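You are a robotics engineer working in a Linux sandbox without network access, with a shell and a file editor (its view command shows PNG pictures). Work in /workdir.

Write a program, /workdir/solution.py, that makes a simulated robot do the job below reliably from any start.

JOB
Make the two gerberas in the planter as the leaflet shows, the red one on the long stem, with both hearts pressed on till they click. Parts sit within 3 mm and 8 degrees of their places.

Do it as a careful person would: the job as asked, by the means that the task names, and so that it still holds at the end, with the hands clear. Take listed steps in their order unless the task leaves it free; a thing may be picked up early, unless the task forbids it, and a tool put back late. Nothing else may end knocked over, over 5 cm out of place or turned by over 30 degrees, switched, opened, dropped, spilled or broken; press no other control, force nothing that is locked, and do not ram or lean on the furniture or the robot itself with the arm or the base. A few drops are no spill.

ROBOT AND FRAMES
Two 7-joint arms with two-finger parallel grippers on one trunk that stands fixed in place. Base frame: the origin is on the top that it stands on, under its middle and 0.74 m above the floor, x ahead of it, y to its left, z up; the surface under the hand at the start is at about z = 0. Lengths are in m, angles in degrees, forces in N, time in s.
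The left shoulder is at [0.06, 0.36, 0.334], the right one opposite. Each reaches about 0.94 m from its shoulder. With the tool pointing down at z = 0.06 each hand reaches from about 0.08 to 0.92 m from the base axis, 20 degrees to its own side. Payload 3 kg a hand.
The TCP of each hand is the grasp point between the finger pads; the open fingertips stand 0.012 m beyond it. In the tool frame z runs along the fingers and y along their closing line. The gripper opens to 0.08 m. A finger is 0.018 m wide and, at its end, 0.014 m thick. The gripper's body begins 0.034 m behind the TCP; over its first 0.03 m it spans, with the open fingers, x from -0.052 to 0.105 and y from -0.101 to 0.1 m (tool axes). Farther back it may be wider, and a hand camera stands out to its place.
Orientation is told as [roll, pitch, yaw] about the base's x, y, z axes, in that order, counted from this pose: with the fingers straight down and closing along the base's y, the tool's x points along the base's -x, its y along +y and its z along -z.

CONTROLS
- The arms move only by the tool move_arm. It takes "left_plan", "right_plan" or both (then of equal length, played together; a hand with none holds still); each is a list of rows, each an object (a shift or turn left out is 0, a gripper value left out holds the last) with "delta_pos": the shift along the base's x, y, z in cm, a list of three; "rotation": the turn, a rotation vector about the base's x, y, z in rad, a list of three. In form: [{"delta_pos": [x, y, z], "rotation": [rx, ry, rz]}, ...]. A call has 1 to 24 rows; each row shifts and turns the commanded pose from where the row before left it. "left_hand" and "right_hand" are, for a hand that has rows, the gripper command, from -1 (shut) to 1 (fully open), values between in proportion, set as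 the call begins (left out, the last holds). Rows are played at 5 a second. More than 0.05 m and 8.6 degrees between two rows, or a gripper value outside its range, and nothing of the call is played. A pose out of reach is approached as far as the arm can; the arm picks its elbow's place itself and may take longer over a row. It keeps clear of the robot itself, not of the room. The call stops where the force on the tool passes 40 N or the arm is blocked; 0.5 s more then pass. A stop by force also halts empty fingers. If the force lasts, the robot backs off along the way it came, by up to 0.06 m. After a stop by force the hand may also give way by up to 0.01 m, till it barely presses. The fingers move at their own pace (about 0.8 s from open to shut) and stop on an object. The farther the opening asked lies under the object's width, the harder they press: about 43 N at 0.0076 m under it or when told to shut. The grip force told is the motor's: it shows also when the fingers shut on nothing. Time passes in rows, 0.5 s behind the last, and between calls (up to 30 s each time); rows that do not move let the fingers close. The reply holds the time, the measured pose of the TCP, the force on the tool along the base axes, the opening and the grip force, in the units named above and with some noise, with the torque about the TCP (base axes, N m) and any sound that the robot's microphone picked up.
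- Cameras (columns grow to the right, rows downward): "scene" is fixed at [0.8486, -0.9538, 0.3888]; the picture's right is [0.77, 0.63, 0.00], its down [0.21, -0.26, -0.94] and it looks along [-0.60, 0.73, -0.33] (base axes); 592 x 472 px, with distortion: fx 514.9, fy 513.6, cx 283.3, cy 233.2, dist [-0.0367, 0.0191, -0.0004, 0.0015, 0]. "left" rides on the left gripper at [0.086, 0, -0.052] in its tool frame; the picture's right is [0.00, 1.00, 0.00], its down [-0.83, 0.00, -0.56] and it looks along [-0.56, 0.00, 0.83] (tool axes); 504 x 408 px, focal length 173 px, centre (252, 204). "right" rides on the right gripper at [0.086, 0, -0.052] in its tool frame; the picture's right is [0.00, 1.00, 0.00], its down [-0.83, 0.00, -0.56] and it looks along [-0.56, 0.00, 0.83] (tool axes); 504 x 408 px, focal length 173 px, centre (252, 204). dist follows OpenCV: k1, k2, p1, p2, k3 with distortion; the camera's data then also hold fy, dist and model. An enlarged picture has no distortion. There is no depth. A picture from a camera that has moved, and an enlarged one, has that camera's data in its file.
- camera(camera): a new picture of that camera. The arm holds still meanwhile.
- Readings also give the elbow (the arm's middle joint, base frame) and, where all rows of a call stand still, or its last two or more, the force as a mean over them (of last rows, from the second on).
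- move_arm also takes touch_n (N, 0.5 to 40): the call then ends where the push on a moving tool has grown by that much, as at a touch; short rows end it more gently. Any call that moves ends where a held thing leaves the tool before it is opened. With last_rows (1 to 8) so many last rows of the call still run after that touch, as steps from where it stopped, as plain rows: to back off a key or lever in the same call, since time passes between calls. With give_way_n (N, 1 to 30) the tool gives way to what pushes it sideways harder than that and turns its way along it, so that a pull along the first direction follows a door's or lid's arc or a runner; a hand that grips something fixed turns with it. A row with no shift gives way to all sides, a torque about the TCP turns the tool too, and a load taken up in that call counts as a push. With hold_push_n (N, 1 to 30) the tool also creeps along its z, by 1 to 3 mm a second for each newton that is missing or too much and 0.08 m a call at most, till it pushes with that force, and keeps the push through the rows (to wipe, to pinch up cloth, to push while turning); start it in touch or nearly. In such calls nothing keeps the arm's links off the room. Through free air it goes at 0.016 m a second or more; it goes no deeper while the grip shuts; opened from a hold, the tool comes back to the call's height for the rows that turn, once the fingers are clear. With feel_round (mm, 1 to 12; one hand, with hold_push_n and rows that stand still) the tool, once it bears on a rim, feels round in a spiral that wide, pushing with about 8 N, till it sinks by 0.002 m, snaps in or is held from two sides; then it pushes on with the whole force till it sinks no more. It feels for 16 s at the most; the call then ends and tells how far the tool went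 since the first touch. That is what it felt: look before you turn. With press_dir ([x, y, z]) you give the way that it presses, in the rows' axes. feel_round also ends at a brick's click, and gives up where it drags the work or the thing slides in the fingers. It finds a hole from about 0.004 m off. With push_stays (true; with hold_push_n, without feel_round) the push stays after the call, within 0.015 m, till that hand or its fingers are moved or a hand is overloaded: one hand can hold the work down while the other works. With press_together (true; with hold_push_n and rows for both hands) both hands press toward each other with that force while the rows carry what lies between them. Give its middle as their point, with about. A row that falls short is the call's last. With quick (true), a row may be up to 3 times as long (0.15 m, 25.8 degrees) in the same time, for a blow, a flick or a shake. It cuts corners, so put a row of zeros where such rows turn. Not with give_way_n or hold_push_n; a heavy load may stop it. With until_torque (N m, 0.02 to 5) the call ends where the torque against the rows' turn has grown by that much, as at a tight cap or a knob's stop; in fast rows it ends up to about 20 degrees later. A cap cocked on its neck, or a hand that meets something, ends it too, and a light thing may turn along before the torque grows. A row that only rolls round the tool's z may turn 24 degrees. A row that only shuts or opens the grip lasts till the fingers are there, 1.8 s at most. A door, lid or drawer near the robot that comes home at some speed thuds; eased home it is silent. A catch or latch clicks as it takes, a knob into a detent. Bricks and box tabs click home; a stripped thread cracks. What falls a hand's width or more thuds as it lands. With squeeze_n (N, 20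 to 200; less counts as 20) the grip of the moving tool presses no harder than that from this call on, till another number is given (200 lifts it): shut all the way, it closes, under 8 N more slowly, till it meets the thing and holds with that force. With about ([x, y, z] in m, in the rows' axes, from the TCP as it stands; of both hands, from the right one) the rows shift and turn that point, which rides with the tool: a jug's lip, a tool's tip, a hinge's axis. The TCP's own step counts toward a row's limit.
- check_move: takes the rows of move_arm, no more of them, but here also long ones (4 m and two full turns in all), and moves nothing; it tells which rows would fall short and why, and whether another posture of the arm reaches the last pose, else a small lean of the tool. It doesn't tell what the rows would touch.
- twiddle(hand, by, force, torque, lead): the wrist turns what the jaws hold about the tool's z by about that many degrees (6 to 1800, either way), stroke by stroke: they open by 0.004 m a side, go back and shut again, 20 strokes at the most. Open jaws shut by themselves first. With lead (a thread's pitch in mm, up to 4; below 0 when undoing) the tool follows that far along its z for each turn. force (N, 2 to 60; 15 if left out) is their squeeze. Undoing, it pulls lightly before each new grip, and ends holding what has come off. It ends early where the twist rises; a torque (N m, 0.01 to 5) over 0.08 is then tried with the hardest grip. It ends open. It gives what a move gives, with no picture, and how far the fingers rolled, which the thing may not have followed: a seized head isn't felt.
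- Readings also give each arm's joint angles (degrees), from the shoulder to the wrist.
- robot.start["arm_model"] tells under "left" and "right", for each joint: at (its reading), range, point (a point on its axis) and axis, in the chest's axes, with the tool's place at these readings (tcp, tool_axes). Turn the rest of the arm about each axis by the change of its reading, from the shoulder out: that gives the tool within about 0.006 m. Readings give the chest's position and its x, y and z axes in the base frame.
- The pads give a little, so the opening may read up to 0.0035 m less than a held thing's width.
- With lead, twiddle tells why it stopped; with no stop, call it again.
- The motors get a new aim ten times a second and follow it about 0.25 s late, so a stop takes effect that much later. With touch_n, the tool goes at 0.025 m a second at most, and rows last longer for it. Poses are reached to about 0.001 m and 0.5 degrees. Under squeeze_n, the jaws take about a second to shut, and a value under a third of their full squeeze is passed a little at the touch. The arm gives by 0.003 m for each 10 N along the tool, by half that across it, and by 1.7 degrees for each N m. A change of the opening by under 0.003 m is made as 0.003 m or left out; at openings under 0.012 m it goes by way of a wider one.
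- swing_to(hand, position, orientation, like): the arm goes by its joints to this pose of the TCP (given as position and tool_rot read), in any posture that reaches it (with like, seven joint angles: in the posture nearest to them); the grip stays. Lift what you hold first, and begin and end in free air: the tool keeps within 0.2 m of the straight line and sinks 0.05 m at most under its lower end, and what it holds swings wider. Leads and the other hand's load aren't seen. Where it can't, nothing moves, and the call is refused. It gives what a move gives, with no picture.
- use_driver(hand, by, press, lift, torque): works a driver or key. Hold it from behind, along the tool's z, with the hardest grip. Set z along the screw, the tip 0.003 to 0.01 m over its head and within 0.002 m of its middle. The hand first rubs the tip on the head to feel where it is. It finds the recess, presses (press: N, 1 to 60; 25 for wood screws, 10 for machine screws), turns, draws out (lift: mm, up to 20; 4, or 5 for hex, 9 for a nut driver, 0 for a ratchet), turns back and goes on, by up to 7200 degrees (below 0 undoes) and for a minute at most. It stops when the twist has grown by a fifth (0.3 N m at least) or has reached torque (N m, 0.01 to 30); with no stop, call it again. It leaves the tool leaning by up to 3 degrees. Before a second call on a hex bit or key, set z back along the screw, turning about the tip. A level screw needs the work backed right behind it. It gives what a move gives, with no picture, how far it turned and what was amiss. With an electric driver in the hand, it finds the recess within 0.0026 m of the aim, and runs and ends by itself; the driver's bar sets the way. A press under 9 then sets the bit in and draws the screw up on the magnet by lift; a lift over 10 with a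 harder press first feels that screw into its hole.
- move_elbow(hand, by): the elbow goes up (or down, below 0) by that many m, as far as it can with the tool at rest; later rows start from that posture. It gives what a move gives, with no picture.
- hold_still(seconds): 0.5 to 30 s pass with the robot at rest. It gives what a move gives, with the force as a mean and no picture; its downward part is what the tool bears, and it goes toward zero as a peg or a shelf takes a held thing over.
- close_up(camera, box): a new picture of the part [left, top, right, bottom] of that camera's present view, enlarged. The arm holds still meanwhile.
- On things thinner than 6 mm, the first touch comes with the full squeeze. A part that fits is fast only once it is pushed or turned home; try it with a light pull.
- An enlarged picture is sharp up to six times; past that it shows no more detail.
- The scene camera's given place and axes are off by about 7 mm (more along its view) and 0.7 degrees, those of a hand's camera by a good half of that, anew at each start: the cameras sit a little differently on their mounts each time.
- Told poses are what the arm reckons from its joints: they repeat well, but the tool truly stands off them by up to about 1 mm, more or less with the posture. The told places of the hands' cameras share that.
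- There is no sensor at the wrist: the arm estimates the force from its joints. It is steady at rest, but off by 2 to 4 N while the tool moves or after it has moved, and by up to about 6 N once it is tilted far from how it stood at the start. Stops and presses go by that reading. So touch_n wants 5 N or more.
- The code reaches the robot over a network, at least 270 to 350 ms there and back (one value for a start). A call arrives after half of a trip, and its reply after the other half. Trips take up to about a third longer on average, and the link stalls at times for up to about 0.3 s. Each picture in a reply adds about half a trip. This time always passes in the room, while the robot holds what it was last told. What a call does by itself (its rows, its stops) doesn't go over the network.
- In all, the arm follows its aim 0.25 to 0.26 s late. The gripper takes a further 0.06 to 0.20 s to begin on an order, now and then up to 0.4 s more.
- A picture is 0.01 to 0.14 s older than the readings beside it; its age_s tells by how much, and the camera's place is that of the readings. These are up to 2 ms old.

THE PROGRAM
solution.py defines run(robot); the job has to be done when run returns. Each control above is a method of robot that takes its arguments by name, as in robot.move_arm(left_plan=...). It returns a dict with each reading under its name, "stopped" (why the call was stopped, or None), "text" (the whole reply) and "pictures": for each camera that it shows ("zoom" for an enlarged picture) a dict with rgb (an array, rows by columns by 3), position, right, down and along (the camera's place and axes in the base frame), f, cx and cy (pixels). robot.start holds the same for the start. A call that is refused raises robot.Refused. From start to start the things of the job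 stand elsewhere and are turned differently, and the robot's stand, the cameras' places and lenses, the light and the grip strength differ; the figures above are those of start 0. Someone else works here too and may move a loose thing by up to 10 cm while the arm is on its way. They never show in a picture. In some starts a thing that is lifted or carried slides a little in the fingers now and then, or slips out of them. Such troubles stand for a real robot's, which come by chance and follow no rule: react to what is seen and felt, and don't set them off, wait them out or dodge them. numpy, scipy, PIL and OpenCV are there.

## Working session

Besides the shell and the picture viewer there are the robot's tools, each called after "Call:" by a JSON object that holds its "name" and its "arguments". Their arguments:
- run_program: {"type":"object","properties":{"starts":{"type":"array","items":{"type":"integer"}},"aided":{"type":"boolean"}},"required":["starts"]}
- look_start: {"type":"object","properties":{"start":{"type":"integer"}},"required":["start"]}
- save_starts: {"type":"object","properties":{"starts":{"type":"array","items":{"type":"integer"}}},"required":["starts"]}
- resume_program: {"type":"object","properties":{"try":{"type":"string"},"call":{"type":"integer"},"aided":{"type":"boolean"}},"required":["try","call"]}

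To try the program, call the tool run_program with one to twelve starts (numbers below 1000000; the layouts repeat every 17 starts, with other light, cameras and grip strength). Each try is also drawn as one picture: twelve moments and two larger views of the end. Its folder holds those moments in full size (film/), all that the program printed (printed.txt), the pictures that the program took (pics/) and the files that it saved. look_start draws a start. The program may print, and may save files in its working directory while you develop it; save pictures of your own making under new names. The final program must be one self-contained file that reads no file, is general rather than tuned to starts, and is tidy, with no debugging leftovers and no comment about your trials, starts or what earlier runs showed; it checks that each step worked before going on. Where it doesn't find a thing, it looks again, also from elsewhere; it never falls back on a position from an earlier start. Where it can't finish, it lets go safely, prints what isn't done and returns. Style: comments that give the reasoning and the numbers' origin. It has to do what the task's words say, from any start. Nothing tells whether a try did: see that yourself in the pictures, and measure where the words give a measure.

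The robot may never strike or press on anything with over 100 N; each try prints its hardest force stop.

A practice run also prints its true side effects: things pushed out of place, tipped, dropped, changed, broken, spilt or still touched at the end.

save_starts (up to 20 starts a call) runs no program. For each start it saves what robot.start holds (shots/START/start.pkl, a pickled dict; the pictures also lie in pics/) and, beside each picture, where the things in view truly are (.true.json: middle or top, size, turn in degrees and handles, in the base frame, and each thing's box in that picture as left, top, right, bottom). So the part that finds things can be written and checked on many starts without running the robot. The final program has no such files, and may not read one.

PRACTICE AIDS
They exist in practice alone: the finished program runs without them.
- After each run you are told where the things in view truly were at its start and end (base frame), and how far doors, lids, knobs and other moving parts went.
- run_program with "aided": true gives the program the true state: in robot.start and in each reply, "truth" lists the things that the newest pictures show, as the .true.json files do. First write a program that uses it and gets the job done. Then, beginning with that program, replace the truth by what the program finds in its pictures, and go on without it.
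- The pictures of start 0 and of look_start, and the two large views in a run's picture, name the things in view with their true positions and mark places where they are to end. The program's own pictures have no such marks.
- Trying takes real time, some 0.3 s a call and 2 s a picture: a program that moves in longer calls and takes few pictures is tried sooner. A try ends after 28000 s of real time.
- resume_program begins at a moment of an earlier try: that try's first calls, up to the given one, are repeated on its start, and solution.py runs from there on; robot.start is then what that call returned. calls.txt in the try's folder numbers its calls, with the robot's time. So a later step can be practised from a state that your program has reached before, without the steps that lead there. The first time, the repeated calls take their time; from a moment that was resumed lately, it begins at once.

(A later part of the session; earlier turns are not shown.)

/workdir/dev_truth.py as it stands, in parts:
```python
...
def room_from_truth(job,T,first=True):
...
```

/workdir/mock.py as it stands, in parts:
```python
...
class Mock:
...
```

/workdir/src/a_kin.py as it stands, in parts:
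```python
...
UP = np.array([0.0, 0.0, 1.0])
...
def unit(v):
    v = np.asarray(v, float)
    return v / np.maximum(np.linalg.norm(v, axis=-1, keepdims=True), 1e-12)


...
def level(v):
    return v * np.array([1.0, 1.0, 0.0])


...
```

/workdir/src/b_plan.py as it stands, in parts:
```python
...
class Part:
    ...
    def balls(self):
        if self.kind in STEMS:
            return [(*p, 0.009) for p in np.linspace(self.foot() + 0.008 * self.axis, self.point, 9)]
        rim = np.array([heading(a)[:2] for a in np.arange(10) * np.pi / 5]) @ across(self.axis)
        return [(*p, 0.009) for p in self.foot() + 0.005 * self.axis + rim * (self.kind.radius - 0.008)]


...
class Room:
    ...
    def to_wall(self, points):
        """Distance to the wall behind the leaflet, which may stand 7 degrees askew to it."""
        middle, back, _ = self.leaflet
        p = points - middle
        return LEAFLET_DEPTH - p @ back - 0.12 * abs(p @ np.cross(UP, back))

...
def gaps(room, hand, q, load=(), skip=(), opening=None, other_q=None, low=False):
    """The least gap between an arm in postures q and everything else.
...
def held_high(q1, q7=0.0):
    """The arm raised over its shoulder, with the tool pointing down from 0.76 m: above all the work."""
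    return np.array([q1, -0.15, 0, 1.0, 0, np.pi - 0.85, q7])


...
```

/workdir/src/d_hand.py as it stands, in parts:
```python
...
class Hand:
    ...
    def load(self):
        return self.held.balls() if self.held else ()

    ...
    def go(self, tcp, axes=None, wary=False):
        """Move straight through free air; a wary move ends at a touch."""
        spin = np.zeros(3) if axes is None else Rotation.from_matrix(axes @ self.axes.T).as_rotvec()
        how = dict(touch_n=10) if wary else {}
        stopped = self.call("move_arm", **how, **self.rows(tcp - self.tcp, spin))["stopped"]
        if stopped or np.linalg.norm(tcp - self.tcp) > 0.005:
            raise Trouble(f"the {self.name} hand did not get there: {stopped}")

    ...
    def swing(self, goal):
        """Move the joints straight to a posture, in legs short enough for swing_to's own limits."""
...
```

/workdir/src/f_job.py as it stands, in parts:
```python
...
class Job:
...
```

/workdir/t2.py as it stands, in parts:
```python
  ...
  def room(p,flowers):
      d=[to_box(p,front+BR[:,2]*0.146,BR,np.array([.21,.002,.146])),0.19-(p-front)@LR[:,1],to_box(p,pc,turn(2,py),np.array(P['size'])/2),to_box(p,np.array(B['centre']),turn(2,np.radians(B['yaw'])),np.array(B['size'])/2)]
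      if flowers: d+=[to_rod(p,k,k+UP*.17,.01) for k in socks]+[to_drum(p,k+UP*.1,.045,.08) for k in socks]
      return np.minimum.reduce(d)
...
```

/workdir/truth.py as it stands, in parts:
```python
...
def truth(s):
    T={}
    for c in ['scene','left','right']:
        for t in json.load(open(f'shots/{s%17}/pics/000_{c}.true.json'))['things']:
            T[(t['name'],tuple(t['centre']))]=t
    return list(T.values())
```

```bash
cd /workdir && cat src/f_job.py; cat dev_truth.py dev_log.py dev_probe.py build.py; head -c 600 dev_t5.py
```

```text
# ---------------------------------------------------------------- routes

Route = namedtuple("Route", "pitch places aside scene")


def camera_side(axes):
    return unit(level(axes[..., 0]))


def pick_route(part, pitch, shift=0.0):
    """First look, way in and grip; and a second look from where the camera is nearly above the part.

    With a shift along the closing line, the hand keeps off something and one finger sweeps the part in."""
    grip = as_gripped(part.kind, pitch)
    grip.point[1] = shift
    camera = np.linalg.norm(np.cross(CAMERA - grip.point, grip.axis))

    def places(axes):
        away = UP if part.kind in STEMS else -axes[..., 2]
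        return [part.point - axes @ grip.point + distance * away for distance in (0.1, 0.06, 0.025, 0)]

    def aside(axes):
        return places(axes)[-1] + 0.04 * UP - (camera - 0.025) * camera_side(axes)

    # The part may lie close to others without harm, as it only rises from among them.
    load = [(x, y, z, radius - 0.02) for x, y, z, radius in grip.balls() if part.kind not in STEMS]
    return Route(pitch, places, aside, dict(load=load, skip=[part], opening=min(part.kind.width + 0.014 + 2 * abs(shift), 0.08)))


def place_route(held, mouth, depth, skip):
    """First look, way down and seat for a held part whose foot goes in at the mouth; and a second look."""
    camera = CAMERA - held.foot()
    above, beside = camera @ held.axis, np.linalg.norm(np.cross(camera, held.axis))

    def past_the_part(axes, height, least):
        back = ((held.kind.radius + 0.012) * (height + above) - beside * height) / above
        return mouth - axes @ held.foot() + height * UP - max(back, least) * camera_side(axes)

    def places(axes):
        first = past_the_part(axes, 0.04 if held.kind in STEMS else 0.09, 0)
        return [first] + [mouth - axes @ held.foot() + height * UP for height in (0.06, 0.01, -depth)]

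    def aside(axes):
        return past_the_part(axes, 0.02, beside - 0.025)

    scene = dict(load=held.balls(), skip=skip, opening=held.kind.width + 0.012)
    return Route(np.arctan2(held.axis[0], -held.axis[2]), places, aside, scene)


def ways(room, hand, route):
    return postures(room, hand, route.pitch, route.places, route.aside, **route.scene)


def ease(room, hand, route):
    """The gap with which a hand can follow a route; beyond 2 cm it makes no difference."""
    return min(max([way.gap for way in ways(room, hand, route)], default=-1), 0.02)


# ---------------------------------------------------------------- the job

PLACING_PITCHES = (0, 0.25, 0.5)            # a lowered camera would see the held part too flat
FETCHING_PITCHES = PLACING_PITCHES + (-0.18, -0.35, 0.68)


class Job:
    def __init__(self, robot):
        readings = {key: value for key, value in robot.start.items() if key.startswith(("left_", "right_"))}
        left, right = self.hands = [Hand(robot, name, readings) for name in ("left", "right")]
        left.other, right.other = right, left
        self.room = Room()
        self.flowers = ([], [])     # the parts fitted, from the stem up: yellow flower, red flower
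        self.sockets = None
        self.resting = set()
        self.refused = []           # postures that the robot's own guard has turned down

    def loose(self, kind=None):
        fitted = self.flowers[0] + self.flowers[1]
        return [part for part in self.room.parts if part not in fitted and kind in (None, part.kind)]

    # ------------------------------------------------------------ getting about

    def rest(self, hand, keep_clear):
        """Have an arm wait where it leaves the other one these postures."""
        options = rest_postures(self.room, hand, keep_clear)
        if hand in self.resting and options and arms_apart(hand, hand.q, keep_clear).min() > min(options[0][1], 0.045) - 0.003:
            return True
        for q, _ in options[:4]:
            way = joint_path(self.room, hand, q, load=hand.load())
            if way is not None:
                for station in way:
                    hand.swing(station)
                self.resting.add(hand)
                return True
        return False

    def travel(self, hand, q):
        """Bring a hand to the first of some postures, with the other arm out of the way of them all."""
        for _ in range(2):
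            if self.rest(hand.other, q):
                way = joint_path(self.room, hand, q[0], load=hand.load())
                if way is not None:
                    self.resting.discard(hand)
                    for station in way:
                        hand.swing(station)
                    return
            self.rest(hand, hand.other.q[None])
        raise Trouble(f"no free way for the {hand.name} arm")

    def approach(self, hand, route):
        """Go to a route's first place in the best posture. Returns the tool's axes."""
        for _ in range(6):
            options = [way for way in ways(self.room, hand, route)
                       if not any(abs(way.q[-1] - q).max() < 0.25 for q in self.refused)]
            if not options:
                break
            way = options[0]
            try:
                self.travel(hand, way.q)
                first, *_, last = route.places(way.axes)
                hand.go(first, way.axes)
                if hand.can_go(last):
                    return way.axes
            except Trouble as trouble:
                self.check_held(hand)
                print(trouble)
            self.refused.append(way.q[-1])
        raise Trouble(f"the {hand.name} hand has no room there")

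    # ------------------------------------------------------------ measuring

    def calibrate(self, hand):
        """Find how the camera sits on the hand (off by some 4 mm and 0.4 degrees), from views of a hub.

        Turning the wrist shows the shift; views from several places with the same turn show the tilt."""
        def stations(ring, lift):
            return lambda axes: [ring.point + axes @ np.array(offset) + lift * UP for offset in (
                (0, 0, -0.23), (0.05, 0.06, -0.15), (0, 0, -0.07), (-0.07, 0, -0.07), (-0.04, -0.06, -0.15))]

        rings = [part for part in self.loose() if part.kind not in STEMS + (HEART,)]
        options = [(way.worth - 0.15 * lift, way, ring, lift) for ring in rings for lift in (0, 0.05, 0.11)
                   for way in postures(self.room, hand, 0, stations(ring, lift), opening=0.08)[:1]
                   if not any(abs(way.q[-1] - q).max() < 0.25 for q in self.refused)]
        if not options:
            raise Trouble(f"no ring for setting up the {hand.name} camera")
        _, way, ring, lift = max(options, key=lambda option: option[0])
        self.refused.append(way.q[-1])
        rolls = way.q[0] + np.linspace(hand.arm.low[6] + 0.1, hand.arm.high[6] - 0.1, 24)[:, None] * np.eye(7)[6]
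        rolls[:, 6] -= way.q[0, 6]
        rolls = rolls[gaps(self.room, hand, rolls, opening=0.08) > 0.02]
        rolls = [rolls[np.argmin(abs(np.angle(np.exp(1j * (rolls[:, 6] - way.q[0, 6] - by)))))] for by in (2.1, -2.1)]
        sightings, point = [], ring.point
        for k, q in enumerate(rolls + list(way.q)):
            if k < 3:
                self.travel(hand, np.vstack([q, way.q]))
            else:
                hand.go(hand.arm.frames(q)[6][0])
            if k == 0:
                self.confirm(hand, ring)
            view = hand.look_at(point, 0.04)
            ray, match = HUB_OUTLINE.sight(view, point, UP, 0.025)
            if match > 0.4:
                sightings.append((view.eye, view.axes, ray @ view.axes))

        def misses(x):
            seat = Rotation.from_rotvec(x[3:6]).as_matrix()
            return np.ravel([np.cross(axes @ seat @ ray, x[6:] - eye - axes @ x[:3]) for eye, axes, ray in sightings])

        # The scales are the doubts: of a sighting, of the seat as the robot's data give it, of the arm's height.
        fit = least_squares(lambda x: np.r_[misses(x) / 0.0002, x[:3] / 0.003, x[3:6] / 0.005, (x[8] - ring.kind.height) / 0.0005],
                            np.r_[np.zeros(6), point], x_scale=0.001)
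        if len(sightings) < 6 or abs(misses(fit.x)).max() > 0.0006:
            raise Trouble(f"the views for setting up the {hand.name} camera disagree")
        hand.mount, hand.calibrated, ring.point = fit.x[:6], True, fit.x[6:]

    def confirm(self, hand, part):
        """Look whether a part still is where the hand was sent."""
        before = part.point
        self.notice(hand)
        if part not in self.room.parts or apart(part.point, before) > 0.02:
            raise Trouble(f"the {part.kind.name} is no longer where it was")

    def measure(self, hand, route, axes, outline, point, leaning):
        """Where a thing is, from the route's first look and, if there is room, from the second."""
        aside = route.aside(axes)
        q, free = hand.arm.solve(np.linspace(hand.tcp, aside, 4), axes, hand.arm.swivel(hand.q))
        clear = free.min() > 0.03 and gaps(self.room, hand, q, other_q=hand.other.q, low=True, **route.scene).min() > 0.008
        eyes, rays, height = [], [], point[2]
        for reach in (0.015, 0.004):
            view = hand.look_at(point, reach + 0.025)
            ray, match = outline.sight(view, point, UP, reach, leaning)
            if match < 0.35:
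                raise Trouble(f"the {hand.name} camera doesn't show what it should")
            eyes, rays = eyes + [view.eye], rays + [ray]
            point, miss = meeting_point(eyes, rays, height, 0.0007)
            if len(rays) == 2 or not clear or not hand.can_go(aside):
                break
            hand.go(aside, wary=True)
        if miss > 0.0008:
            raise Trouble(f"the {hand.name} camera's two views disagree")
        return point

    def check_held(self, hand):
        if hand.held and not hand.holds(hand.held.kind):
            kind, hand.held = hand.held.kind, None
            raise Trouble(f"the {kind.name} has slipped out of the fingers")

    def seen_in_hand(self, hand):
        """The held part as the camera shows it, in the tool's axes. A ring or heart is taken to be as high as it was."""
        part = hand.carried()
        if part.kind in STEMS:
            views = [hand.look_at([part.point, part.point - 0.06 * part.axis], 0.015), hand.look_at(part.foot(), 0.03)]
            ray, _ = pin_outline().sight(views[0], part.point, part.axis, 0.005, True)
            point = meeting_point([views[0].eye], [ray], part.point[2], 0.001)[0]
            point, axis, match = stem_outline(part.kind).polish(views, point, part.axis, 0.0003 * np.eye(3), 0.003 * across(part.axis))
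        else:
            view = hand.look_at(part.point, part.kind.width + 0.003)
            ray, match = outline_of(part.kind).sight(view, part.point, part.axis, 0.006)
            point, axis = view.eye + ray * ((part.point - view.eye) @ part.axis / (ray @ part.axis)), part.axis
        if match < 0.3:
            raise Trouble(f"the {part.kind.name} is not between the fingers as it should be")
        return Part(part.kind, (point - hand.tcp) @ hand.axes, axis @ hand.axes)

    # ------------------------------------------------------------ taking and fitting

    def pick(self, hand, part, pitch):
        kind, route = part.kind, pick_route(part, pitch)
        hand.grip(route.scene["opening"])
        axes = self.approach(hand, route)
        self.confirm(hand, part)
        part.point = self.measure(hand, route, axes, outline_of(kind), part.point, kind in STEMS)
        first, _, near, grip = route.places(axes)
        hand.go(near if kind not in STEMS else grip + 0.04 * UP, axes, wary=True)
        hand.go(grip + 0.004 * unit(near - grip), wary=True)
        hand.settle(grip)
        # Seen this flat, an outline's small errors count for more; they drop out of the part's shift.
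        hand.held = Part(kind, (part.point - hand.tcp) @ hand.axes, UP @ hand.axes)
        try:
            hand.bias = hand.held.point - self.seen_in_hand(hand).point if kind not in STEMS else 0
            hand.grip(0)
            if not hand.holds(kind):
                raise Trouble(f"the fingers missed the {kind.name}")
            hand.held = self.seen_in_hand(hand)
            hand.held.point += hand.bias
        except Trouble:
            hand.held = None
            hand.grip(route.scene["opening"])
            raise
        self.room.parts.remove(part)
        hand.go(first)
        self.check_held(hand)

    def destination(self, kind, flower, room):
        """Where a part's foot goes in, how deep, and what it is meant to touch there."""
        if kind in STEMS:
            return self.sockets[flower], SOCKET_DEPTH, [room.planter]
        tip = self.sockets[flower] + (STEMS[flower].height - SOCKET_DEPTH) * UP
        rings = [step[flower] for step in STEPS].index(kind) - 1
        own = [part for part in room.parts if apart(part.point, tip) < 0.01]
        if self.flowers[flower]:
            tip = self.flowers[flower][0].point
        return tip, PIN - rings * SEPAL.height, own

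    def place(self, hand, flower):
        kind, fitted = hand.held.kind, self.flowers[flower]
        mouth, depth, skip = self.destination(kind, flower, self.room)
        route = place_route(hand.held, mouth, depth, skip)
        axes = self.approach(hand, route)
        self.check_held(hand)
        self.notice(hand)
        if apart(self.destination(kind, flower, self.room)[0], mouth) > 0.012:
            raise Trouble("the planter is no longer where it was")
        if kind in STEMS:
            mouth = self.sockets[flower] = self.measure(hand, route, axes, SOCKET_OUTLINE, mouth, False)
        else:
            mouth = fitted[0].point = self.measure(hand, route, axes, pin_outline(len(fitted) - 1), mouth, True)
        hand.go(mouth + 0.015 * UP - hand.axes @ hand.held.foot(), axes)
        self.check_held(hand)
        seen = self.seen_in_hand(hand)
        seen.point += hand.bias
        print("SLIDE", ((seen.point - hand.held.point) * 1000).round(2), np.degrees(seen.axis - hand.held.axis).round(1))
        hand.held = seen
        hand.settle(mouth + 0.003 * UP, hand.held.foot())
        left = 0.003 + depth
        for _ in range(4):
            hand.push(-(left + 0.001) * UP, 0.002, 7)
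            before, left = left, hand.carried().foot()[2] - mouth[2] + depth
            if left < 0.001 or before - left < 0.001:
                break
        if left > (0.0035 if kind is HEART else 0.002):
            raise Trouble(f"the {kind.name} stopped {1000 * left:.0f} mm short of its seat")
        if kind is HEART:
            hand.push(-0.012 * UP, 0.001, 28)
            hand.rise(0.001)
        part = hand.carried()
        hand.grip(route.scene["opening"])
        hand.held = None
        fitted.append(part)
        self.room.parts.append(part)
        hand.rise(0.09)

    def in_bloom(self):
        """The room as it will be with both flowers standing."""
        room = Room()
        room.leaflet, room.planter, room.block = self.room.leaflet, self.room.planter, self.room.block
        room.parts = [part for part in self.loose() if part.kind not in STEMS]
        for socket, stem in zip(self.sockets, STEMS):
            tip = socket + (stem.height - SOCKET_DEPTH) * UP
            room.parts += [Part(stem, tip), Part(LARGE_RED, tip - 0.019 * UP), Part(SMALL_RED, tip - 0.008 * UP)]
        return room

    def choose(self, room, part, flower):
        """The hand and pitch for taking a part, the gap to be had, and whether it can go straight to its flower."""
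        target = self.destination(part.kind, flower, room)
        direct, fetch, placing = [], [], []
        for pitch in FETCHING_PITCHES:
            for hand in self.hands:
                # An upright tool grips best, and a hand that is at work already saves a change of arms.
                cost = 0.008 * abs(pitch) + 0.0005 * (hand in self.resting)
                taking = ease(room, hand, pick_route(part, pitch))
                fetch.append((taking - cost, hand, pitch))
                if pitch in PLACING_PITCHES:
                    fitting = ease(room, hand, place_route(as_gripped(part.kind, pitch), *target))
                    direct.append((min(taking, fitting) - cost, hand, pitch))
                    placing.append(fitting - cost)
            if max(option[0] for option in direct) > 0.018 - 0.008 * abs(pitch):
                break
        direct, fetch = (max(options, key=lambda option: option[0]) for options in (direct, fetch))
        if part.kind in STEMS or direct[0] > min(fetch[0], max(placing)) - 0.005:
            return (*direct, True)
        return (*fetch, False)

    def free_spot(self, hand, held, flower):
        """A bare place on the table that this hand reaches, and from which the part can go straight to its flower."""
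        room, kind = self.in_bloom(), held.kind
        room.parts += self.loose(SHORT_STEM) + self.loose(LONG_STEM)
        grid = np.mgrid[0.1:0.8:0.035, -0.6:0.6:0.035, 0.01:0.02].reshape(3, -1).T
        grid = grid[[cv2.pointPolygonTest(self.table, (x, y), True) > 0.02 for x, y, _ in grid]]
        free = np.minimum.reduce([room.distance(grid)] + [to_plinth(grid, h.arm.shoulder) for h in self.hands]) - kind.radius
        best, target = (SCANT, None), self.destination(kind, flower, room)
        fitting = {h: ease(room, h, place_route(as_gripped(kind, 0), *target)) for h in self.hands}
        placer = max(self.hands, key=lambda h: fitting[h] + 0.002 * (h is hand))
        for i in np.argsort(-free)[:(free > 0.015).sum()]:
            spot = level(grid[i])
            gap = ease(room, placer, pick_route(Part(kind, spot + kind.height * UP), 0))
            if gap > best[0]:
                gap = min(gap, ease(self.room, hand, place_route(held, spot, 0, [])))
            if gap > best[0]:
                best = (gap, spot)
            if gap >= 0.02:
                break
        if best[1] is None:
            raise Trouble(f"no place to lay the {kind.name} down")
        return best[1]

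    def lay_down(self, hand, flower):
        spot = self.free_spot(hand, hand.held, flower)
        route = place_route(hand.held, spot, 0, [])
        axes = self.approach(hand, route)
        self.check_held(hand)
        hand.go(route.places(axes)[-2], wary=True)
        hand.push(-0.011 * UP, 0.001, 6)
        part = hand.carried()
        hand.grip(route.scene["opening"])
        hand.held = None
        self.room.parts.append(Part(part.kind, level(part.point) + part.kind.height * UP))
        hand.go(hand.tcp - 0.09 * axes[:, 2])

    def take(self, hand, part, pitch):
        if not hand.calibrated:
            self.calibrate(hand)
        self.pick(hand, part, pitch)

    def fit(self, kind, flower):
        for _ in range(10):
            hand = next((hand for hand in self.hands if hand.held), None)
            try:
                if hand is None:
                    if not self.loose(kind):
                        self.search(kind)
                    part, (_, hand, pitch, direct) = max(
                        ((part, self.choose(self.room, part, flower)) for part in self.loose(kind)),
                        key=lambda option: option[1][0] + option[1][3])
                    self.take(hand, part, pitch)
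                    if not direct:
                        self.lay_down(hand, flower)
                        continue
                self.place(hand, flower)
                return
            except Trouble as trouble:
                print(trouble)
                self.back_off(hand)
        raise Trouble(f"the {kind.name} could not be fitted")

    def back_off(self, hand):
        if hand is None:
            return
        try:
            self.check_held(hand)
        except Trouble as trouble:
            print(trouble)
        if hand.tcp[2] < 0.25:
            hand.rise(0.06)

    def clear_the_way(self):
        """Move the parts that the standing flowers would make hard to get at."""
        for part in self.loose():
            if part.kind not in STEMS:
                flower = int(part.kind.colour == "red")
                later = self.choose(self.in_bloom(), part, flower)[0]
                if later < 0.01:
                    now, hand, pitch = max(((ease(self.room, hand, pick_route(part, pitch)) - 0.008 * abs(pitch), hand, pitch)
                                            for hand in self.hands for pitch in FETCHING_PITCHES), key=lambda option: option[0])
                    if now > later + 0.005 and now > self.choose(self.room, part, flower)[0] - 1:
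                        self.take(hand, part, pitch)
                        self.lay_down(hand, flower)

    def run(self):
        self.survey()
        self.clear_the_way()
        for step in STEPS:
            for flower, kind in enumerate(step):
                self.fit(kind, flower)
        for hand in self.hands:
            self.rest(hand, hand.other.q[None])

# ---- development only: the room from the true state
NAMES={'short green stem':SHORT_STEM,'long green stem':LONG_STEM,'green sepal ring':SEPAL,'large yellow petal ring':LARGE_YELLOW,'large red petal ring':LARGE_RED,'small yellow petal ring':SMALL_YELLOW,'small red petal ring':SMALL_RED,'brown flower heart':HEART}
def room_from_truth(job,T,first=True):
    room=job.room
    for t in T:
        c=np.array(t['centre']); yaw=np.radians(t['yaw'])
        if t['name']=='leaflet':
            back=heading(yaw+np.pi/2); back*=np.sign(back@c)
            room.leaflet=(level(c)-back*0.0965,back,0.215)
        elif t['name']=='stick planter':
            if room.planter is None or apart(room.planter[0],c)>0.004:
                room.planter=(level(c)+UP*.052,yaw)
                s=[room.planter[0]+k*0.0595*heading(yaw) for k in(-1,1)]
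                job.sockets=sorted(s,key=lambda p:p[1])
        elif t['name']=='stem block': room.block=(level(c)+UP*.03,yaw)
        elif t['name'] in NAMES:
            k=NAMES[t['name']]; p=level(c)+UP*k.height
            if t['foot_top_z'][0]>0.01 or t['tilt']>10: continue
            old=[o for o in job.loose(k) if apart(o.point,p)<0.12]
            if old and (not first or min(apart(o.point,p) for o in old)<.01): min(old,key=lambda o:apart(o.point,p)).point=p
            elif not any(h.held and h.held.kind is k and apart(h.tcp,p)<0.02 for h in job.hands): room.parts.append(Part(k,p))
    if first:
        m,b,_=room.leaflet; pts=[p.point for p in room.parts]+[m+k*.21*np.cross(UP,b) for k in(-1,1)]+[h.arm.shoulder for h in job.hands]
        job.table=cv2.convexHull(np.array(pts,np.float32)[:,:2].copy())

# ---- development only: a log of the calls
import pickle,time
class Logged:
    def __init__(self,robot):
        self.robot=robot; self.start=robot.start; self.Refused=robot.Refused; self.n=0; self.truth=robot.start.get('truth'); self.file=open('log.txt','w'); self.t0=time.time()
    def __getattr__(self,name):
        def call(**k):
            import sys
            who=[]; f=sys._getframe(2)
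            while f and len(who)<3:
                if f.f_code.co_name not in('call','run','<lambda>','<module>','_run_code','_run_module_code','run_path','_run_module_as_main'): who.append(f.f_code.co_name)
                f=f.f_back
            try: r=getattr(self.robot,name)(**k)
            except self.Refused as e:
                print('REFUSED',name,e,file=self.file,flush=True); raise
            self.n+=1
            if r.get('truth') is not None and r.get('pictures'): self.truth=r['truth']
            n=k.get('hand') or k.get('camera') or ('left' if 'left_plan' in k else 'right')
            line=f"{self.n} {time.time()-self.t0:.0f}s {name} {n} {'<'.join(who)}"
            if n+'_position' in r:
                line+=f" t={r['clock']} {r[n+'_position']} {r[n+'_tool_rot']} F{r[n+'_wrist_force']} w={r[n+'_width']} q={r[n+'_joint angles']}"
                if 'like' in k: line+=' dq=%.1f'%abs(np.array(k['like'])-r[n+'_joint angles']).max()
            extra={a:b for a,b in r.items() if a not in self.start and 'mean' not in a and a not in('truth','pictures')}
            print(line,r.get('stopped') or '',extra or '',file=self.file,flush=True)
            return r
        return call
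def run(robot):
    robot=Logged(robot); job=Job(robot); out={}
    def pack(v): return dict(jpg=cv2.imencode('.png',v.rgb)[1],eye=v.eye,axes=v.axes,f=v.f,middle=v.middle)
    T=TRUTHS[min(range(17),key=lambda s:np.linalg.norm(np.array(STARTS[s])-np.r_[robot.start['left_position'],robot.start['right_position']]))]
    out['truth']=T
    room_from_truth(job,T)
    for h in job.hands:
        out[h.name+'0']=pack(h.seen_through(robot.start['pictures'][h.name]))
        h.go(h.tcp+0.1*UP+0.05*unit(level(h.arm.shoulder-h.tcp)))
        out[h.name+'1']=pack(h.look())
    for h in job.hands:
        d=h.tcp-h.arm.shoulder; h.swing(held_high(np.arctan2(d[1],d[0]),h.q[6]))
        out[h.name+'2']=pack(h.look())
    grid=np.mgrid[0:0.85:0.02,-0.8:0.8:0.02,0:1].reshape(3,-1).T; m,b,_=job.room.leaflet
    grid=grid[(np.linalg.norm(grid,axis=1)<0.85)&((grid-m)@b<0.03)]
    for h in job.hands:
        h.swing(held_high(-0.7*np.sign(h.arm.shoulder[1])))
    for h in job.hands:
        out[h.name+'3']=pack(h.look_closely(grid))
    z=robot.close_up(camera='left',box=[126,102,252,204])['pictures']['zoom']; print(z['f'],z['cx'],z['cy'],robot.start['pictures']['left']['f'],robot.start['pictures']['left']['cx'])
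    pickle.dump(out,open('survey.pkl','wb'))
import sys,glob
extra=sys.argv[1:]
src=''.join(open(f).read() for f in sorted(glob.glob('/workdir/src/*.py')))
open('/workdir/solution.py','w').write(src+''.join(open(f).read() for f in extra))
TRUTHS=[[{'name': 'stick planter', 'centre': [0.245, -0.263, 0.026], 'size': [0.214, 0.074, 0.052], 'yaw': 68.0, 'tilt': 0, 'foot_top_z': [0.0, 0.052], 'box': [281, 38, 414, 142]}, {'name': 'long green stem', 'centre': [0.341, -0.1, 0.083], 'size': [0.017, 0.017, 0.166], 'yaw': 53.0, 'tilt': 0, 'foot_top_z': [0.0, 0.166], 'box': [405, 148, 477, 179]}, {'name': 'green sepal ring', 'centre': [0.082, -0.2, 0.006], 'size': [0.053, 0.051, 0.011], 'yaw': 174.0, 'tilt': 0, 'foot_top_z': [0.0, 0.011]}, {'name': 'large red petal ring', 'centre': [0.246, -0.012, 0.006], 'size': [0.091, 0.087, 0.011], 'y
```

```bash
cd /workdir && cat > sv.py <<'EOF'
import pickle,sys,cv2,numpy as np
d=pickle.load(open(sys.argv[1]+'/survey.pkl','rb'))
im=lambda k:cv2.imdecode(d[k]['jpg'],1)[...,::-1]
rows=[np.hstack([im(h+str(i)) for i in range(3)]) for h in('left','right')]
cv2.imwrite('m1.png',np.vstack(rows))
cv2.imwrite('m2.png',np.hstack([cv2.resize(im(h+'3'),None,fx=.5,fy=.5,interpolation=cv2.INTER_AREA) for h in('left','right')]))
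EOF
python3 sv.py runs/011_start0; cat runs/011_start0/log.txt | cut -c1-220; cat runs/011_start0/printed.txt
```

```text
1 1s move_arm left go t=1.5 [0.4472, 0.0037, 0.3617] [-0.1, 0.0, 0.0] F[0.3, 0.6, 0.1] w=0.0801 q=[38.8, -5.0, 3.7, 119.9, 0.4, 65.0, 42.4]  {"left joints allow a turn about the tool's z of": [250.0, -70.0]}
2 2s camera left look  {'taken': ''}
3 4s move_arm right go t=3.6 [0.263, -0.4218, 0.4537] [-0.1, -0.1, 0.0] F[0.6, -1.1, -1.3] w=0.0801 q=[4.6, -66.8, -11.3, 149.2, -10.6, 96.9, -1.1]  {"right joints allow a turn about the tool's z of": [210.0, -260.0]}
4 5s camera right look  {'taken': ''}
5 6s swing_to left swing t=6.0 [0.4282, 0.0198, 0.5874] [-0.1, -0.1, 0.0] F[0.0, -0.2, -1.0] w=0.0801 q=[37.4, -6.8, 4.8, 88.5, 0.6, 98.1, 42.3] dq=3.3  
6 9s swing_to left swing t=7.9 [0.3222, 0.1187, 0.768] [-0.1, -0.1, 0.0] F[-0.5, -0.5, -0.6] w=0.0801 q=[43.0, -8.6, -0.3, 57.2, 0.0, 131.2, 42.7] dq=0.4  
7 10s camera left look  {'taken': ''}
8 12s swing_to right swing t=10.7 [0.3249, -0.45, 0.6606] [-1.3, 0.0, -11.6] F[0.1, -1.2, -1.4] w=0.0801 q=[-6.2, -37.6, -5.5, 103.1, -5.2, 114.3, -1.1] dq=0.2  
9 13s swing_to right swing t=13.1 [0.401, -0.4634, 0.7677] [-0.3, 0.1, -15.5] F[-1.2, -0.6, -0.4] w=0.0801 q=[-14.4, -8.3, -1.8, 56.7, -0.7, 131.7, -1.1] dq=2.5  
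10 15s camera right look  {'taken': ''}
11 17s swing_to left swing t=15.6 [0.3324, 0.1303, 0.7674] [0.0, 0.1, -40.3] F[-0.8, 0.5, 0.0] w=0.0801 q=[44.5, -8.5, -3.4, 57.1, -0.7, 131.5, 0.4] dq=4.4  
12 18s swing_to right swing t=17.4 [0.4088, -0.288, 0.7674] [-0.1, 0.0, 12.4] F[-1.0, -0.6, -0.5] w=0.0801 q=[10.1, -8.5, 1.2, 57.1, 0.0, 131.4, -1.0] dq=2.8  
13 20s swing_to right swing t=19.2 [0.3321, -0.13, 0.7671] [-0.2, 0.1, 39.9] F[-1.6, 0.6, -1.2] w=0.0801 q=[38.9, -8.5, 1.1, 57.2, 0.0, 131.5, 0.1] dq=1.2  
14 21s camera left look<look_closely  {'taken': ''}
15 22s close_up left look_closely  {'4.00 times; it has an f, cx and cy of its own': ''}
16 23s close_up left look_closely  {'4.00 times; it has an f, cx and cy of its own': ''}
17 25s close_up left look_closely  {'4.00 times; it has an f, cx and cy of its own': ''}
18 26s close_up left look_closely  {'4.00 times; it has an f, cx and cy of its own': ''}
19 27s close_up left look_closely  {'4.00 times; it has an f, cx and cy of its own': ''}
20 28s camera right look<look_closely  {'taken': ''}
21 29s close_up right look_closely  {'4.00 times; it has an f, cx and cy of its own': ''}
22 30s close_up right look_closely  {'4.00 times; it has an f, cx and cy of its own': ''}
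23 31s close_up right look_closely  {'4.00 times; it has an f, cx and cy of its own': ''}
24 32s close_up right look_closely  {'4.00 times; it has an f, cx and cy of its own': ''}
25 34s close_up right look_closely  {'4.00 times; it has an f, cx and cy of its own': ''}
26 35s close_up right look_closely  {'4.00 times; it has an f, cx and cy of its own': ''}
27 36s close_up left   {'4.00 times; it has an f, cx and cy of its own': ''}
691.5 504.0 408.0 172.9 252.0
```

View /workdir/m1.png

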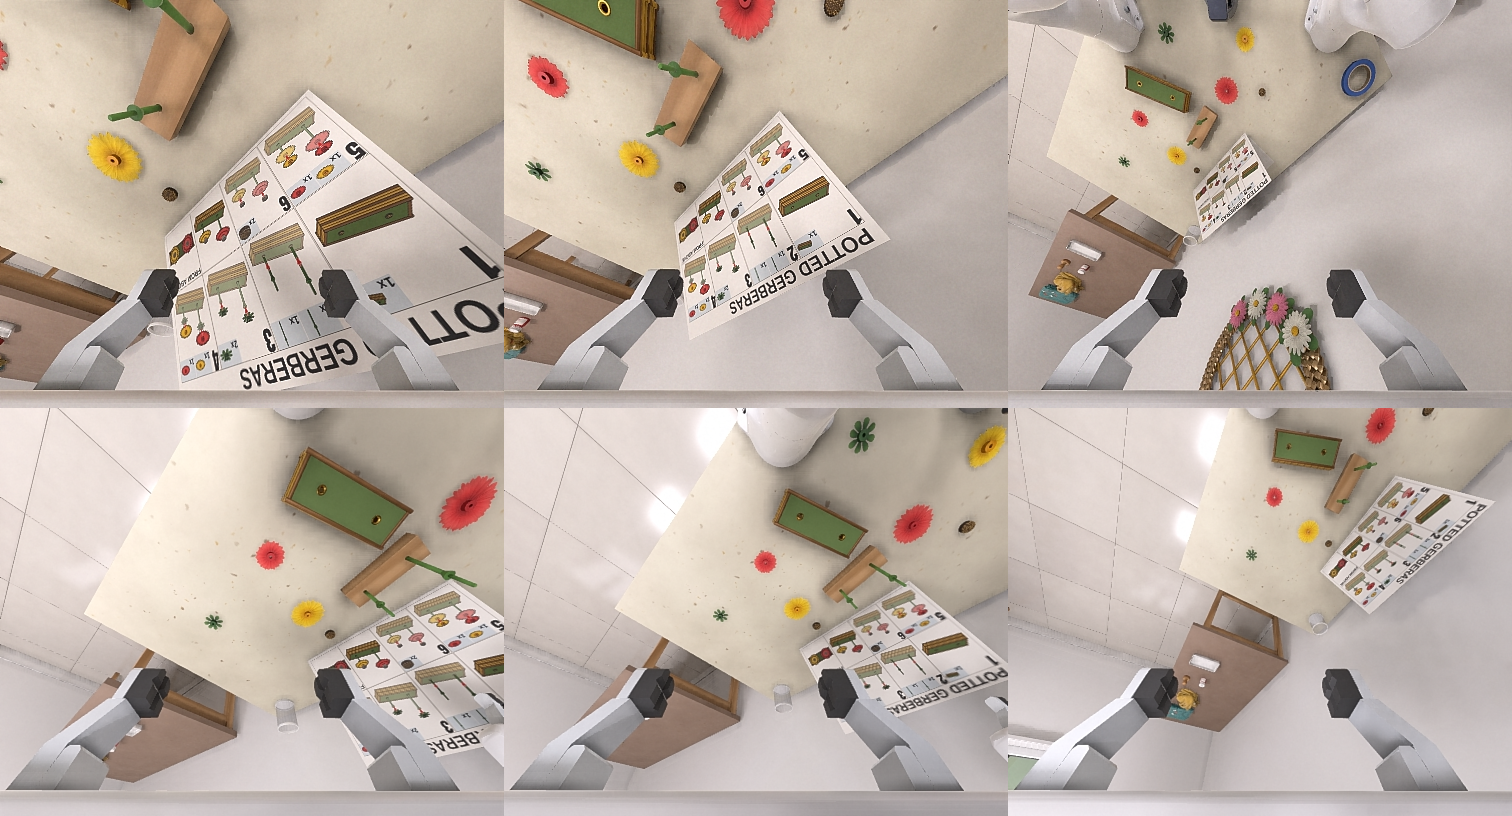

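View /workdir/m2.png

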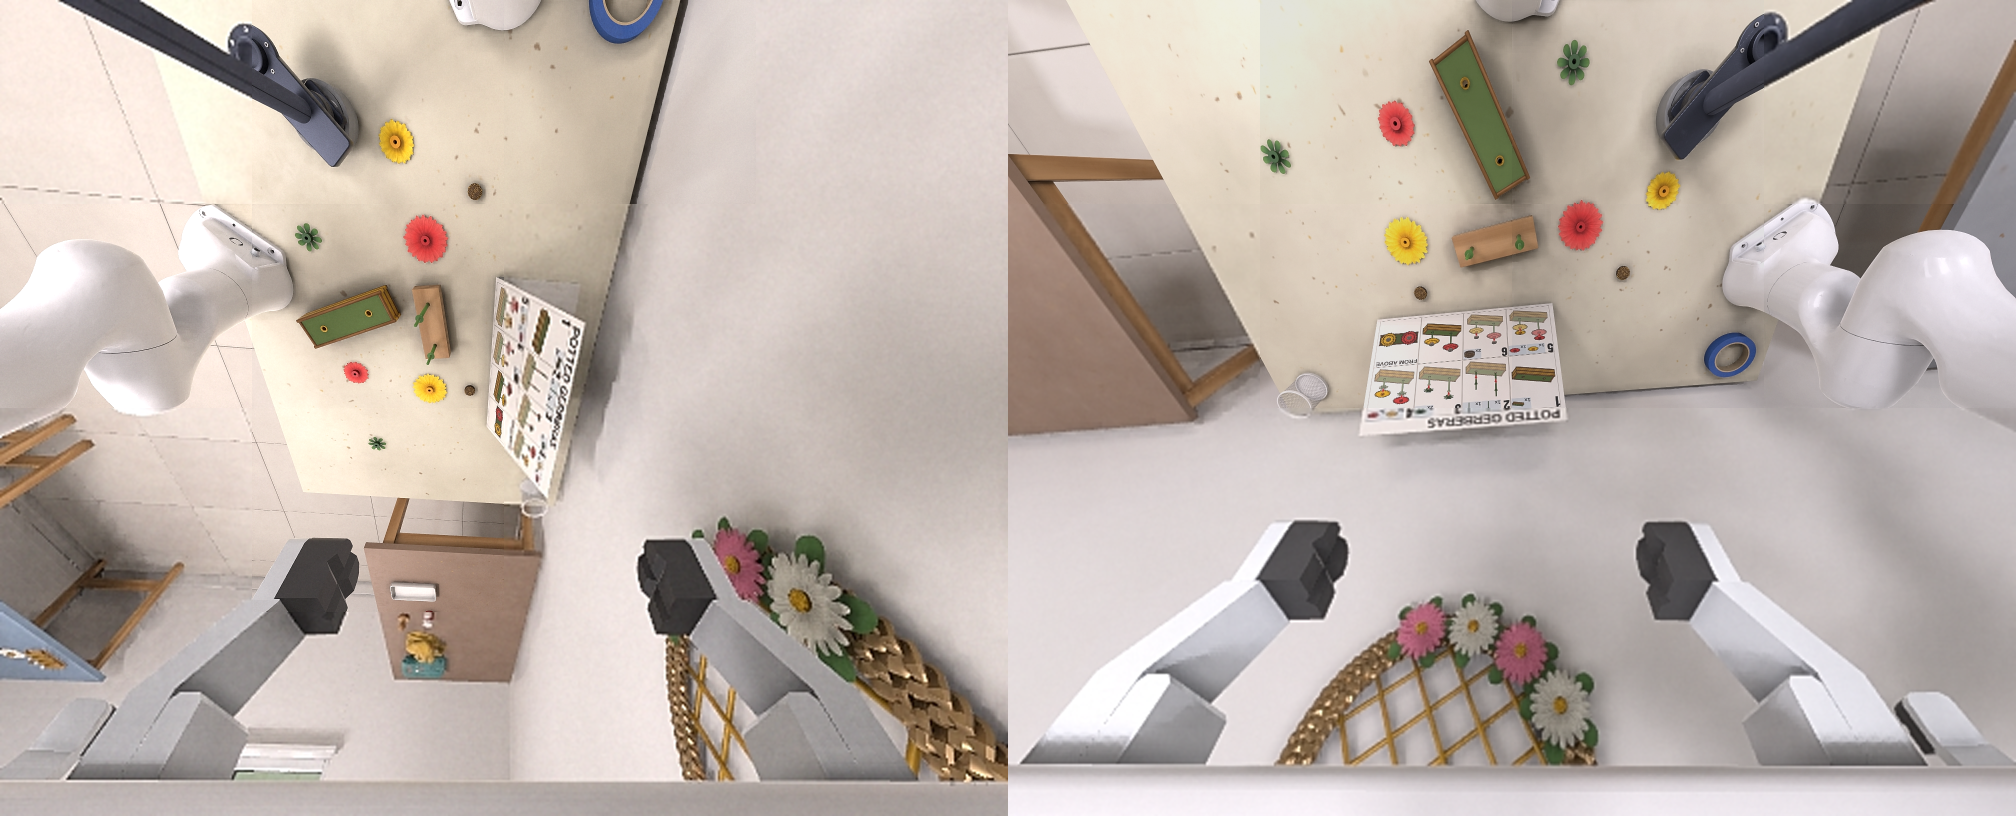

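```bash
cd /workdir && cat mock.py && cat truth.py && python3 - <<'EOF'
import json,glob
for s in range(17):
    names=set()
    for f in glob.glob(f'shots/{s}/pics/*.true.json'):
        d=json.load(open(f))
        L=d if isinstance(d,list) else d.get('things',d)
        for t in L: names.add(t['name'])
    print(s,[n for n in names if not any(k in n for k in('ring','stem','heart','planter','leaflet'))])
EOF
```

```text
import pickle,time,sys,copy
for f in 'src/a_kin.py src/b_plan.py src/c_fit.py src/d_hand.py src/f_job.py dev_truth.py'.split(): exec(compile(open(f).read(),f,'exec'))
from truth import truth
class Mock:
    class Refused(Exception): pass
    def __init__(s,n):
        s.start=pickle.load(open(f'shots/{n}/start.pkl','rb')); s.A={k:Arm(k,s.start) for k in('left','right')}
        s.q={k:np.radians(s.start[k+'_joint angles'])*s.A[k].sign for k in s.A}; s.w={k:.08 for k in s.A}; s.n=0; s.swings=0
    def reply(s):
        s.n+=1; r={'stopped':None,'text':''}
        for k,a in s.A.items():
            p,R=a.frames(s.q[k])[6]; r[k+'_position']=p.tolist(); r[k+'_tool_rot']=Rotation.from_matrix(R@TOOL_DOWN).as_euler('xyz',degrees=True).tolist()
            r[k+'_joint angles']=np.degrees(s.q[k]*a.sign).tolist(); r[k+'_width']=s.w[k]
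        return r
    def swing_to(s,hand,position,orientation,like): s.swings+=1; s.q[hand]=np.radians(like)*s.A[hand].sign; return s.reply()
    def check_move(s,**k): return {'stopped':None}
    def move_arm(s,touch_n=None,**k):
        for n,a in s.A.items():
            if n+'_hand' in k: s.w[n]=(k[n+'_hand']+1)*.04
            if n+'_plan' in k:
                p,R=a.frames(s.q[n])[6]; sw=a.swivel(s.q[n])
                for row in k[n+'_plan']:
                    p=p+np.array(row.get('delta_pos',[0,0,0]))/100; R=Rotation.from_rotvec(row.get('rotation',[0,0,0])).as_matrix()@R
                if k[n+'_plan']!=[{}]:
                    q,free=a.solve(p,R,sw)
                    if free>-.01: s.q[n]=q
        return s.reply()
import json
def truth(s):
    T={}
    for c in ['scene','left','right']:
        for t in json.load(open(f'shots/{s%17}/pics/000_{c}.true.json'))['things']:
            T[(t['name'],tuple(t['centre']))]=t
    return list(T.values())
0 []
1 []
2 []
3 []
4 []
5 []
6 ['pen pot']
7 []
8 []
9 []
10 []
11 []
12 []
13 []
14 []
15 ['pen pot']
16 []
```

```bash
cd /workdir && cat > p5.py <<'EOF'
from mock import *
for s in range(17):
    m=Mock(s); job=Job(m); T=truth(s); room_from_truth(job,T); room=job.room
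    out=[]
    for h in job.hands:
        g0=gaps(room,h,h.q,other_q=h.other.q)
        q0=h.q.copy()
        h.go(h.tcp+0.1*UP+0.05*unit(level(h.arm.shoulder-h.tcp)))
        out.append((h.name,'start %.3f'%g0,'rise %.3f'%gaps(room,h,np.linspace(q0,h.q,8),other_q=h.other.q)[1:].min()))
    for h in job.hands:
        d=h.tcp-h.arm.shoulder; q=held_high(np.arctan2(d[1],d[0]),h.q[6]); line=np.linspace(h.q,q,20)
        out.append(('head %.0f'%np.degrees(q[0]),'%.3f'%gaps(room,h,line,other_q=h.other.q).min(),'wall %.2f'%(room.to_wall(h.arm.balls(q)[0])-h.arm.balls(q)[1])[8:].min())); h.swing(q)
    for h in job.hands:
        q=held_high(-0.7*np.sign(h.arm.shoulder[1])); line=np.linspace(h.q,q,20)
        out.append('%.3f'%gaps(room,h,line,other_q=h.other.q).min()); h.swing(q)
    mid,b,_=room.leaflet
    print(s,out,'leaf',mid[:2].round(2),np.degrees(np.arctan2(b[1],b[0])).round())
    for t in T:
        if t['name']=='pen pot': print('   pen pot',t,(np.array(t['centre'])-mid)@b)
EOF
python3 p5.py
```

```text
0 [('left', 'start 0.050', 'rise 0.057'), ('right', 'start 0.089', 'rise 0.092'), ('head -43', '0.078', 'wall 0.02'), ('head -17', '0.125', 'wall 0.45'), '0.078', '0.088'] leaf [ 0.55 -0.09] 45.0
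1 [('left', 'start 0.085', 'rise 0.080'), ('right', 'start 0.189', 'rise 0.160'), ('head -41', '0.080', 'wall -0.02'), ('head -21', '0.160', 'wall 0.50'), '0.080', '0.088'] leaf [ 0.56 -0.1 ] 49.0
2 [('left', 'start 0.215', 'rise 0.181'), ('right', 'start 0.039', 'rise 0.045'), ('head 19', '0.181', 'wall 0.48'), ('head 38', '0.068', 'wall 0.04'), '0.095', '0.077'] leaf [0.51 0.04] -45.0
3 [('left', 'start 0.095', 'rise 0.088'), ('right', 'start 0.201', 'rise 0.184'), ('head -42', '0.081', 'wall 0.03'), ('head -16', '0.184', 'wall 0.49'), '0.080', '0.089'] leaf [ 0.54 -0.04] 48.0
4 [('left', 'start 0.234', 'rise 0.186'), ('right', 'start 0.037', 'rise 0.052'), ('head 21', '0.186', 'wall 0.45'), ('head 39', '0.059', 'wall 0.06'), '0.090', '0.075'] leaf [0.51 0.07] -41.0
5 [('left', 'start 0.081', 'rise 0.077'), ('right', 'start 0.205', 'rise 0.160'), ('head -41', '0.077', 'wall 0.03'), ('head -22', '0.160', 'wall 0.49'), '0.078', '0.089'] leaf [ 0.53 -0.06] 45.0
6 [('left', 'start 0.097', 'rise 0.109'), ('right', 'start 0.092', 'rise 0.097'), ('head -12', '0.161', 'wall 0.27'), ('head 8', '0.120', 'wall 0.23'), '0.252', '0.089'] leaf [0.57 0.12] -1.0
   pen pot {'name': 'pen pot', 'centre': [0.69, -0.398, 0.049], 'size': [0.08, 0.08, 0.098], 'yaw': -76.0, 'tilt': 0, 'foot_top_z': [0.0, 0.098], 'box': [166, 190, 221, 252]} 0.13151893420214172
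7 [('left', 'start 0.058', 'rise 0.060'), ('right', 'start 0.237', 'rise 0.202'), ('head -39', '0.055', 'wall 0.07'), ('head -21', '0.202', 'wall 0.48'), '0.068', '0.088'] leaf [0.48 0.01] 42.0
8 [('left', 'start 0.064', 'rise 0.071'), ('right', 'start 0.168', 'rise 0.127'), ('head -40', '0.072', 'wall 0.07'), ('head -22', '0.127', 'wall 0.51'), '0.074', '0.089'] leaf [0.51 0.  ] 43.0
9 [('left', 'start 0.015', 'rise -0.000'), ('right', 'start 0.207', 'rise 0.148'), ('head -43', '-0.000', 'wall -0.04'), ('head -32', '0.148', 'wall 0.52'), '0.083', '0.088'] leaf [ 0.45 -0.02] 52.0
10 [('left', 'start 0.061', 'rise 0.052'), ('right', 'start 0.120', 'rise 0.119'), ('head -44', '0.052', 'wall 0.05'), ('head -9', '0.122', 'wall 0.46'), '0.079', '0.089'] leaf [ 0.56 -0.05] 47.0
11 [('left', 'start 0.004', 'rise 0.008'), ('right', 'start 0.133', 'rise 0.135'), ('head -36', '0.013', 'wall 0.04'), ('head -3', '0.152', 'wall 0.40'), '0.045', '0.088'] leaf [ 0.53 -0.05] 42.0
12 [('left', 'start 0.243', 'rise 0.198'), ('right', 'start 0.068', 'rise 0.068'), ('head 18', '0.198', 'wall 0.49'), ('head 40', '0.070', 'wall 0.08'), '0.084', '0.076'] leaf [0.53 0.02] -43.0
13 [('left', 'start 0.061', 'rise 0.062'), ('right', 'start 0.185', 'rise 0.159'), ('head -38', '0.062', 'wall 0.06'), ('head -15', '0.159', 'wall 0.49'), '0.065', '0.088'] leaf [ 0.54 -0.02] 44.0
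14 [('left', 'start 0.103', 'rise 0.095'), ('right', 'start 0.124', 'rise 0.126'), ('head -44', '0.083', 'wall 0.02'), ('head -18', '0.142', 'wall 0.50'), '0.080', '0.088'] leaf [ 0.5  -0.01] 49.0
15 [('left', 'start 0.058', 'rise 0.057'), ('right', 'start 0.088', 'rise 0.080'), ('head -45', '0.082', 'wall 0.04'), ('head 0', '0.214', 'wall 0.40'), '0.078', '0.089'] leaf [ 0.53 -0.05] 46.0
   pen pot {'name': 'pen pot', 'centre': [0.981, -0.288, 0.049], 'size': [0.08, 0.08, 0.098], 'yaw': -31.0, 'tilt': 0, 'foot_top_z': [0.0, 0.098], 'box': [264, 249, 305, 307]} 0.14027815758115283
16 [('left', 'start 0.229', 'rise 0.183'), ('right', 'start 0.041', 'rise 0.053'), ('head 23', '0.183', 'wall 0.51'), ('head 38', '0.079', 'wall -0.04'), '0.093', '0.081'] leaf [0.53 0.08] -51.0
```

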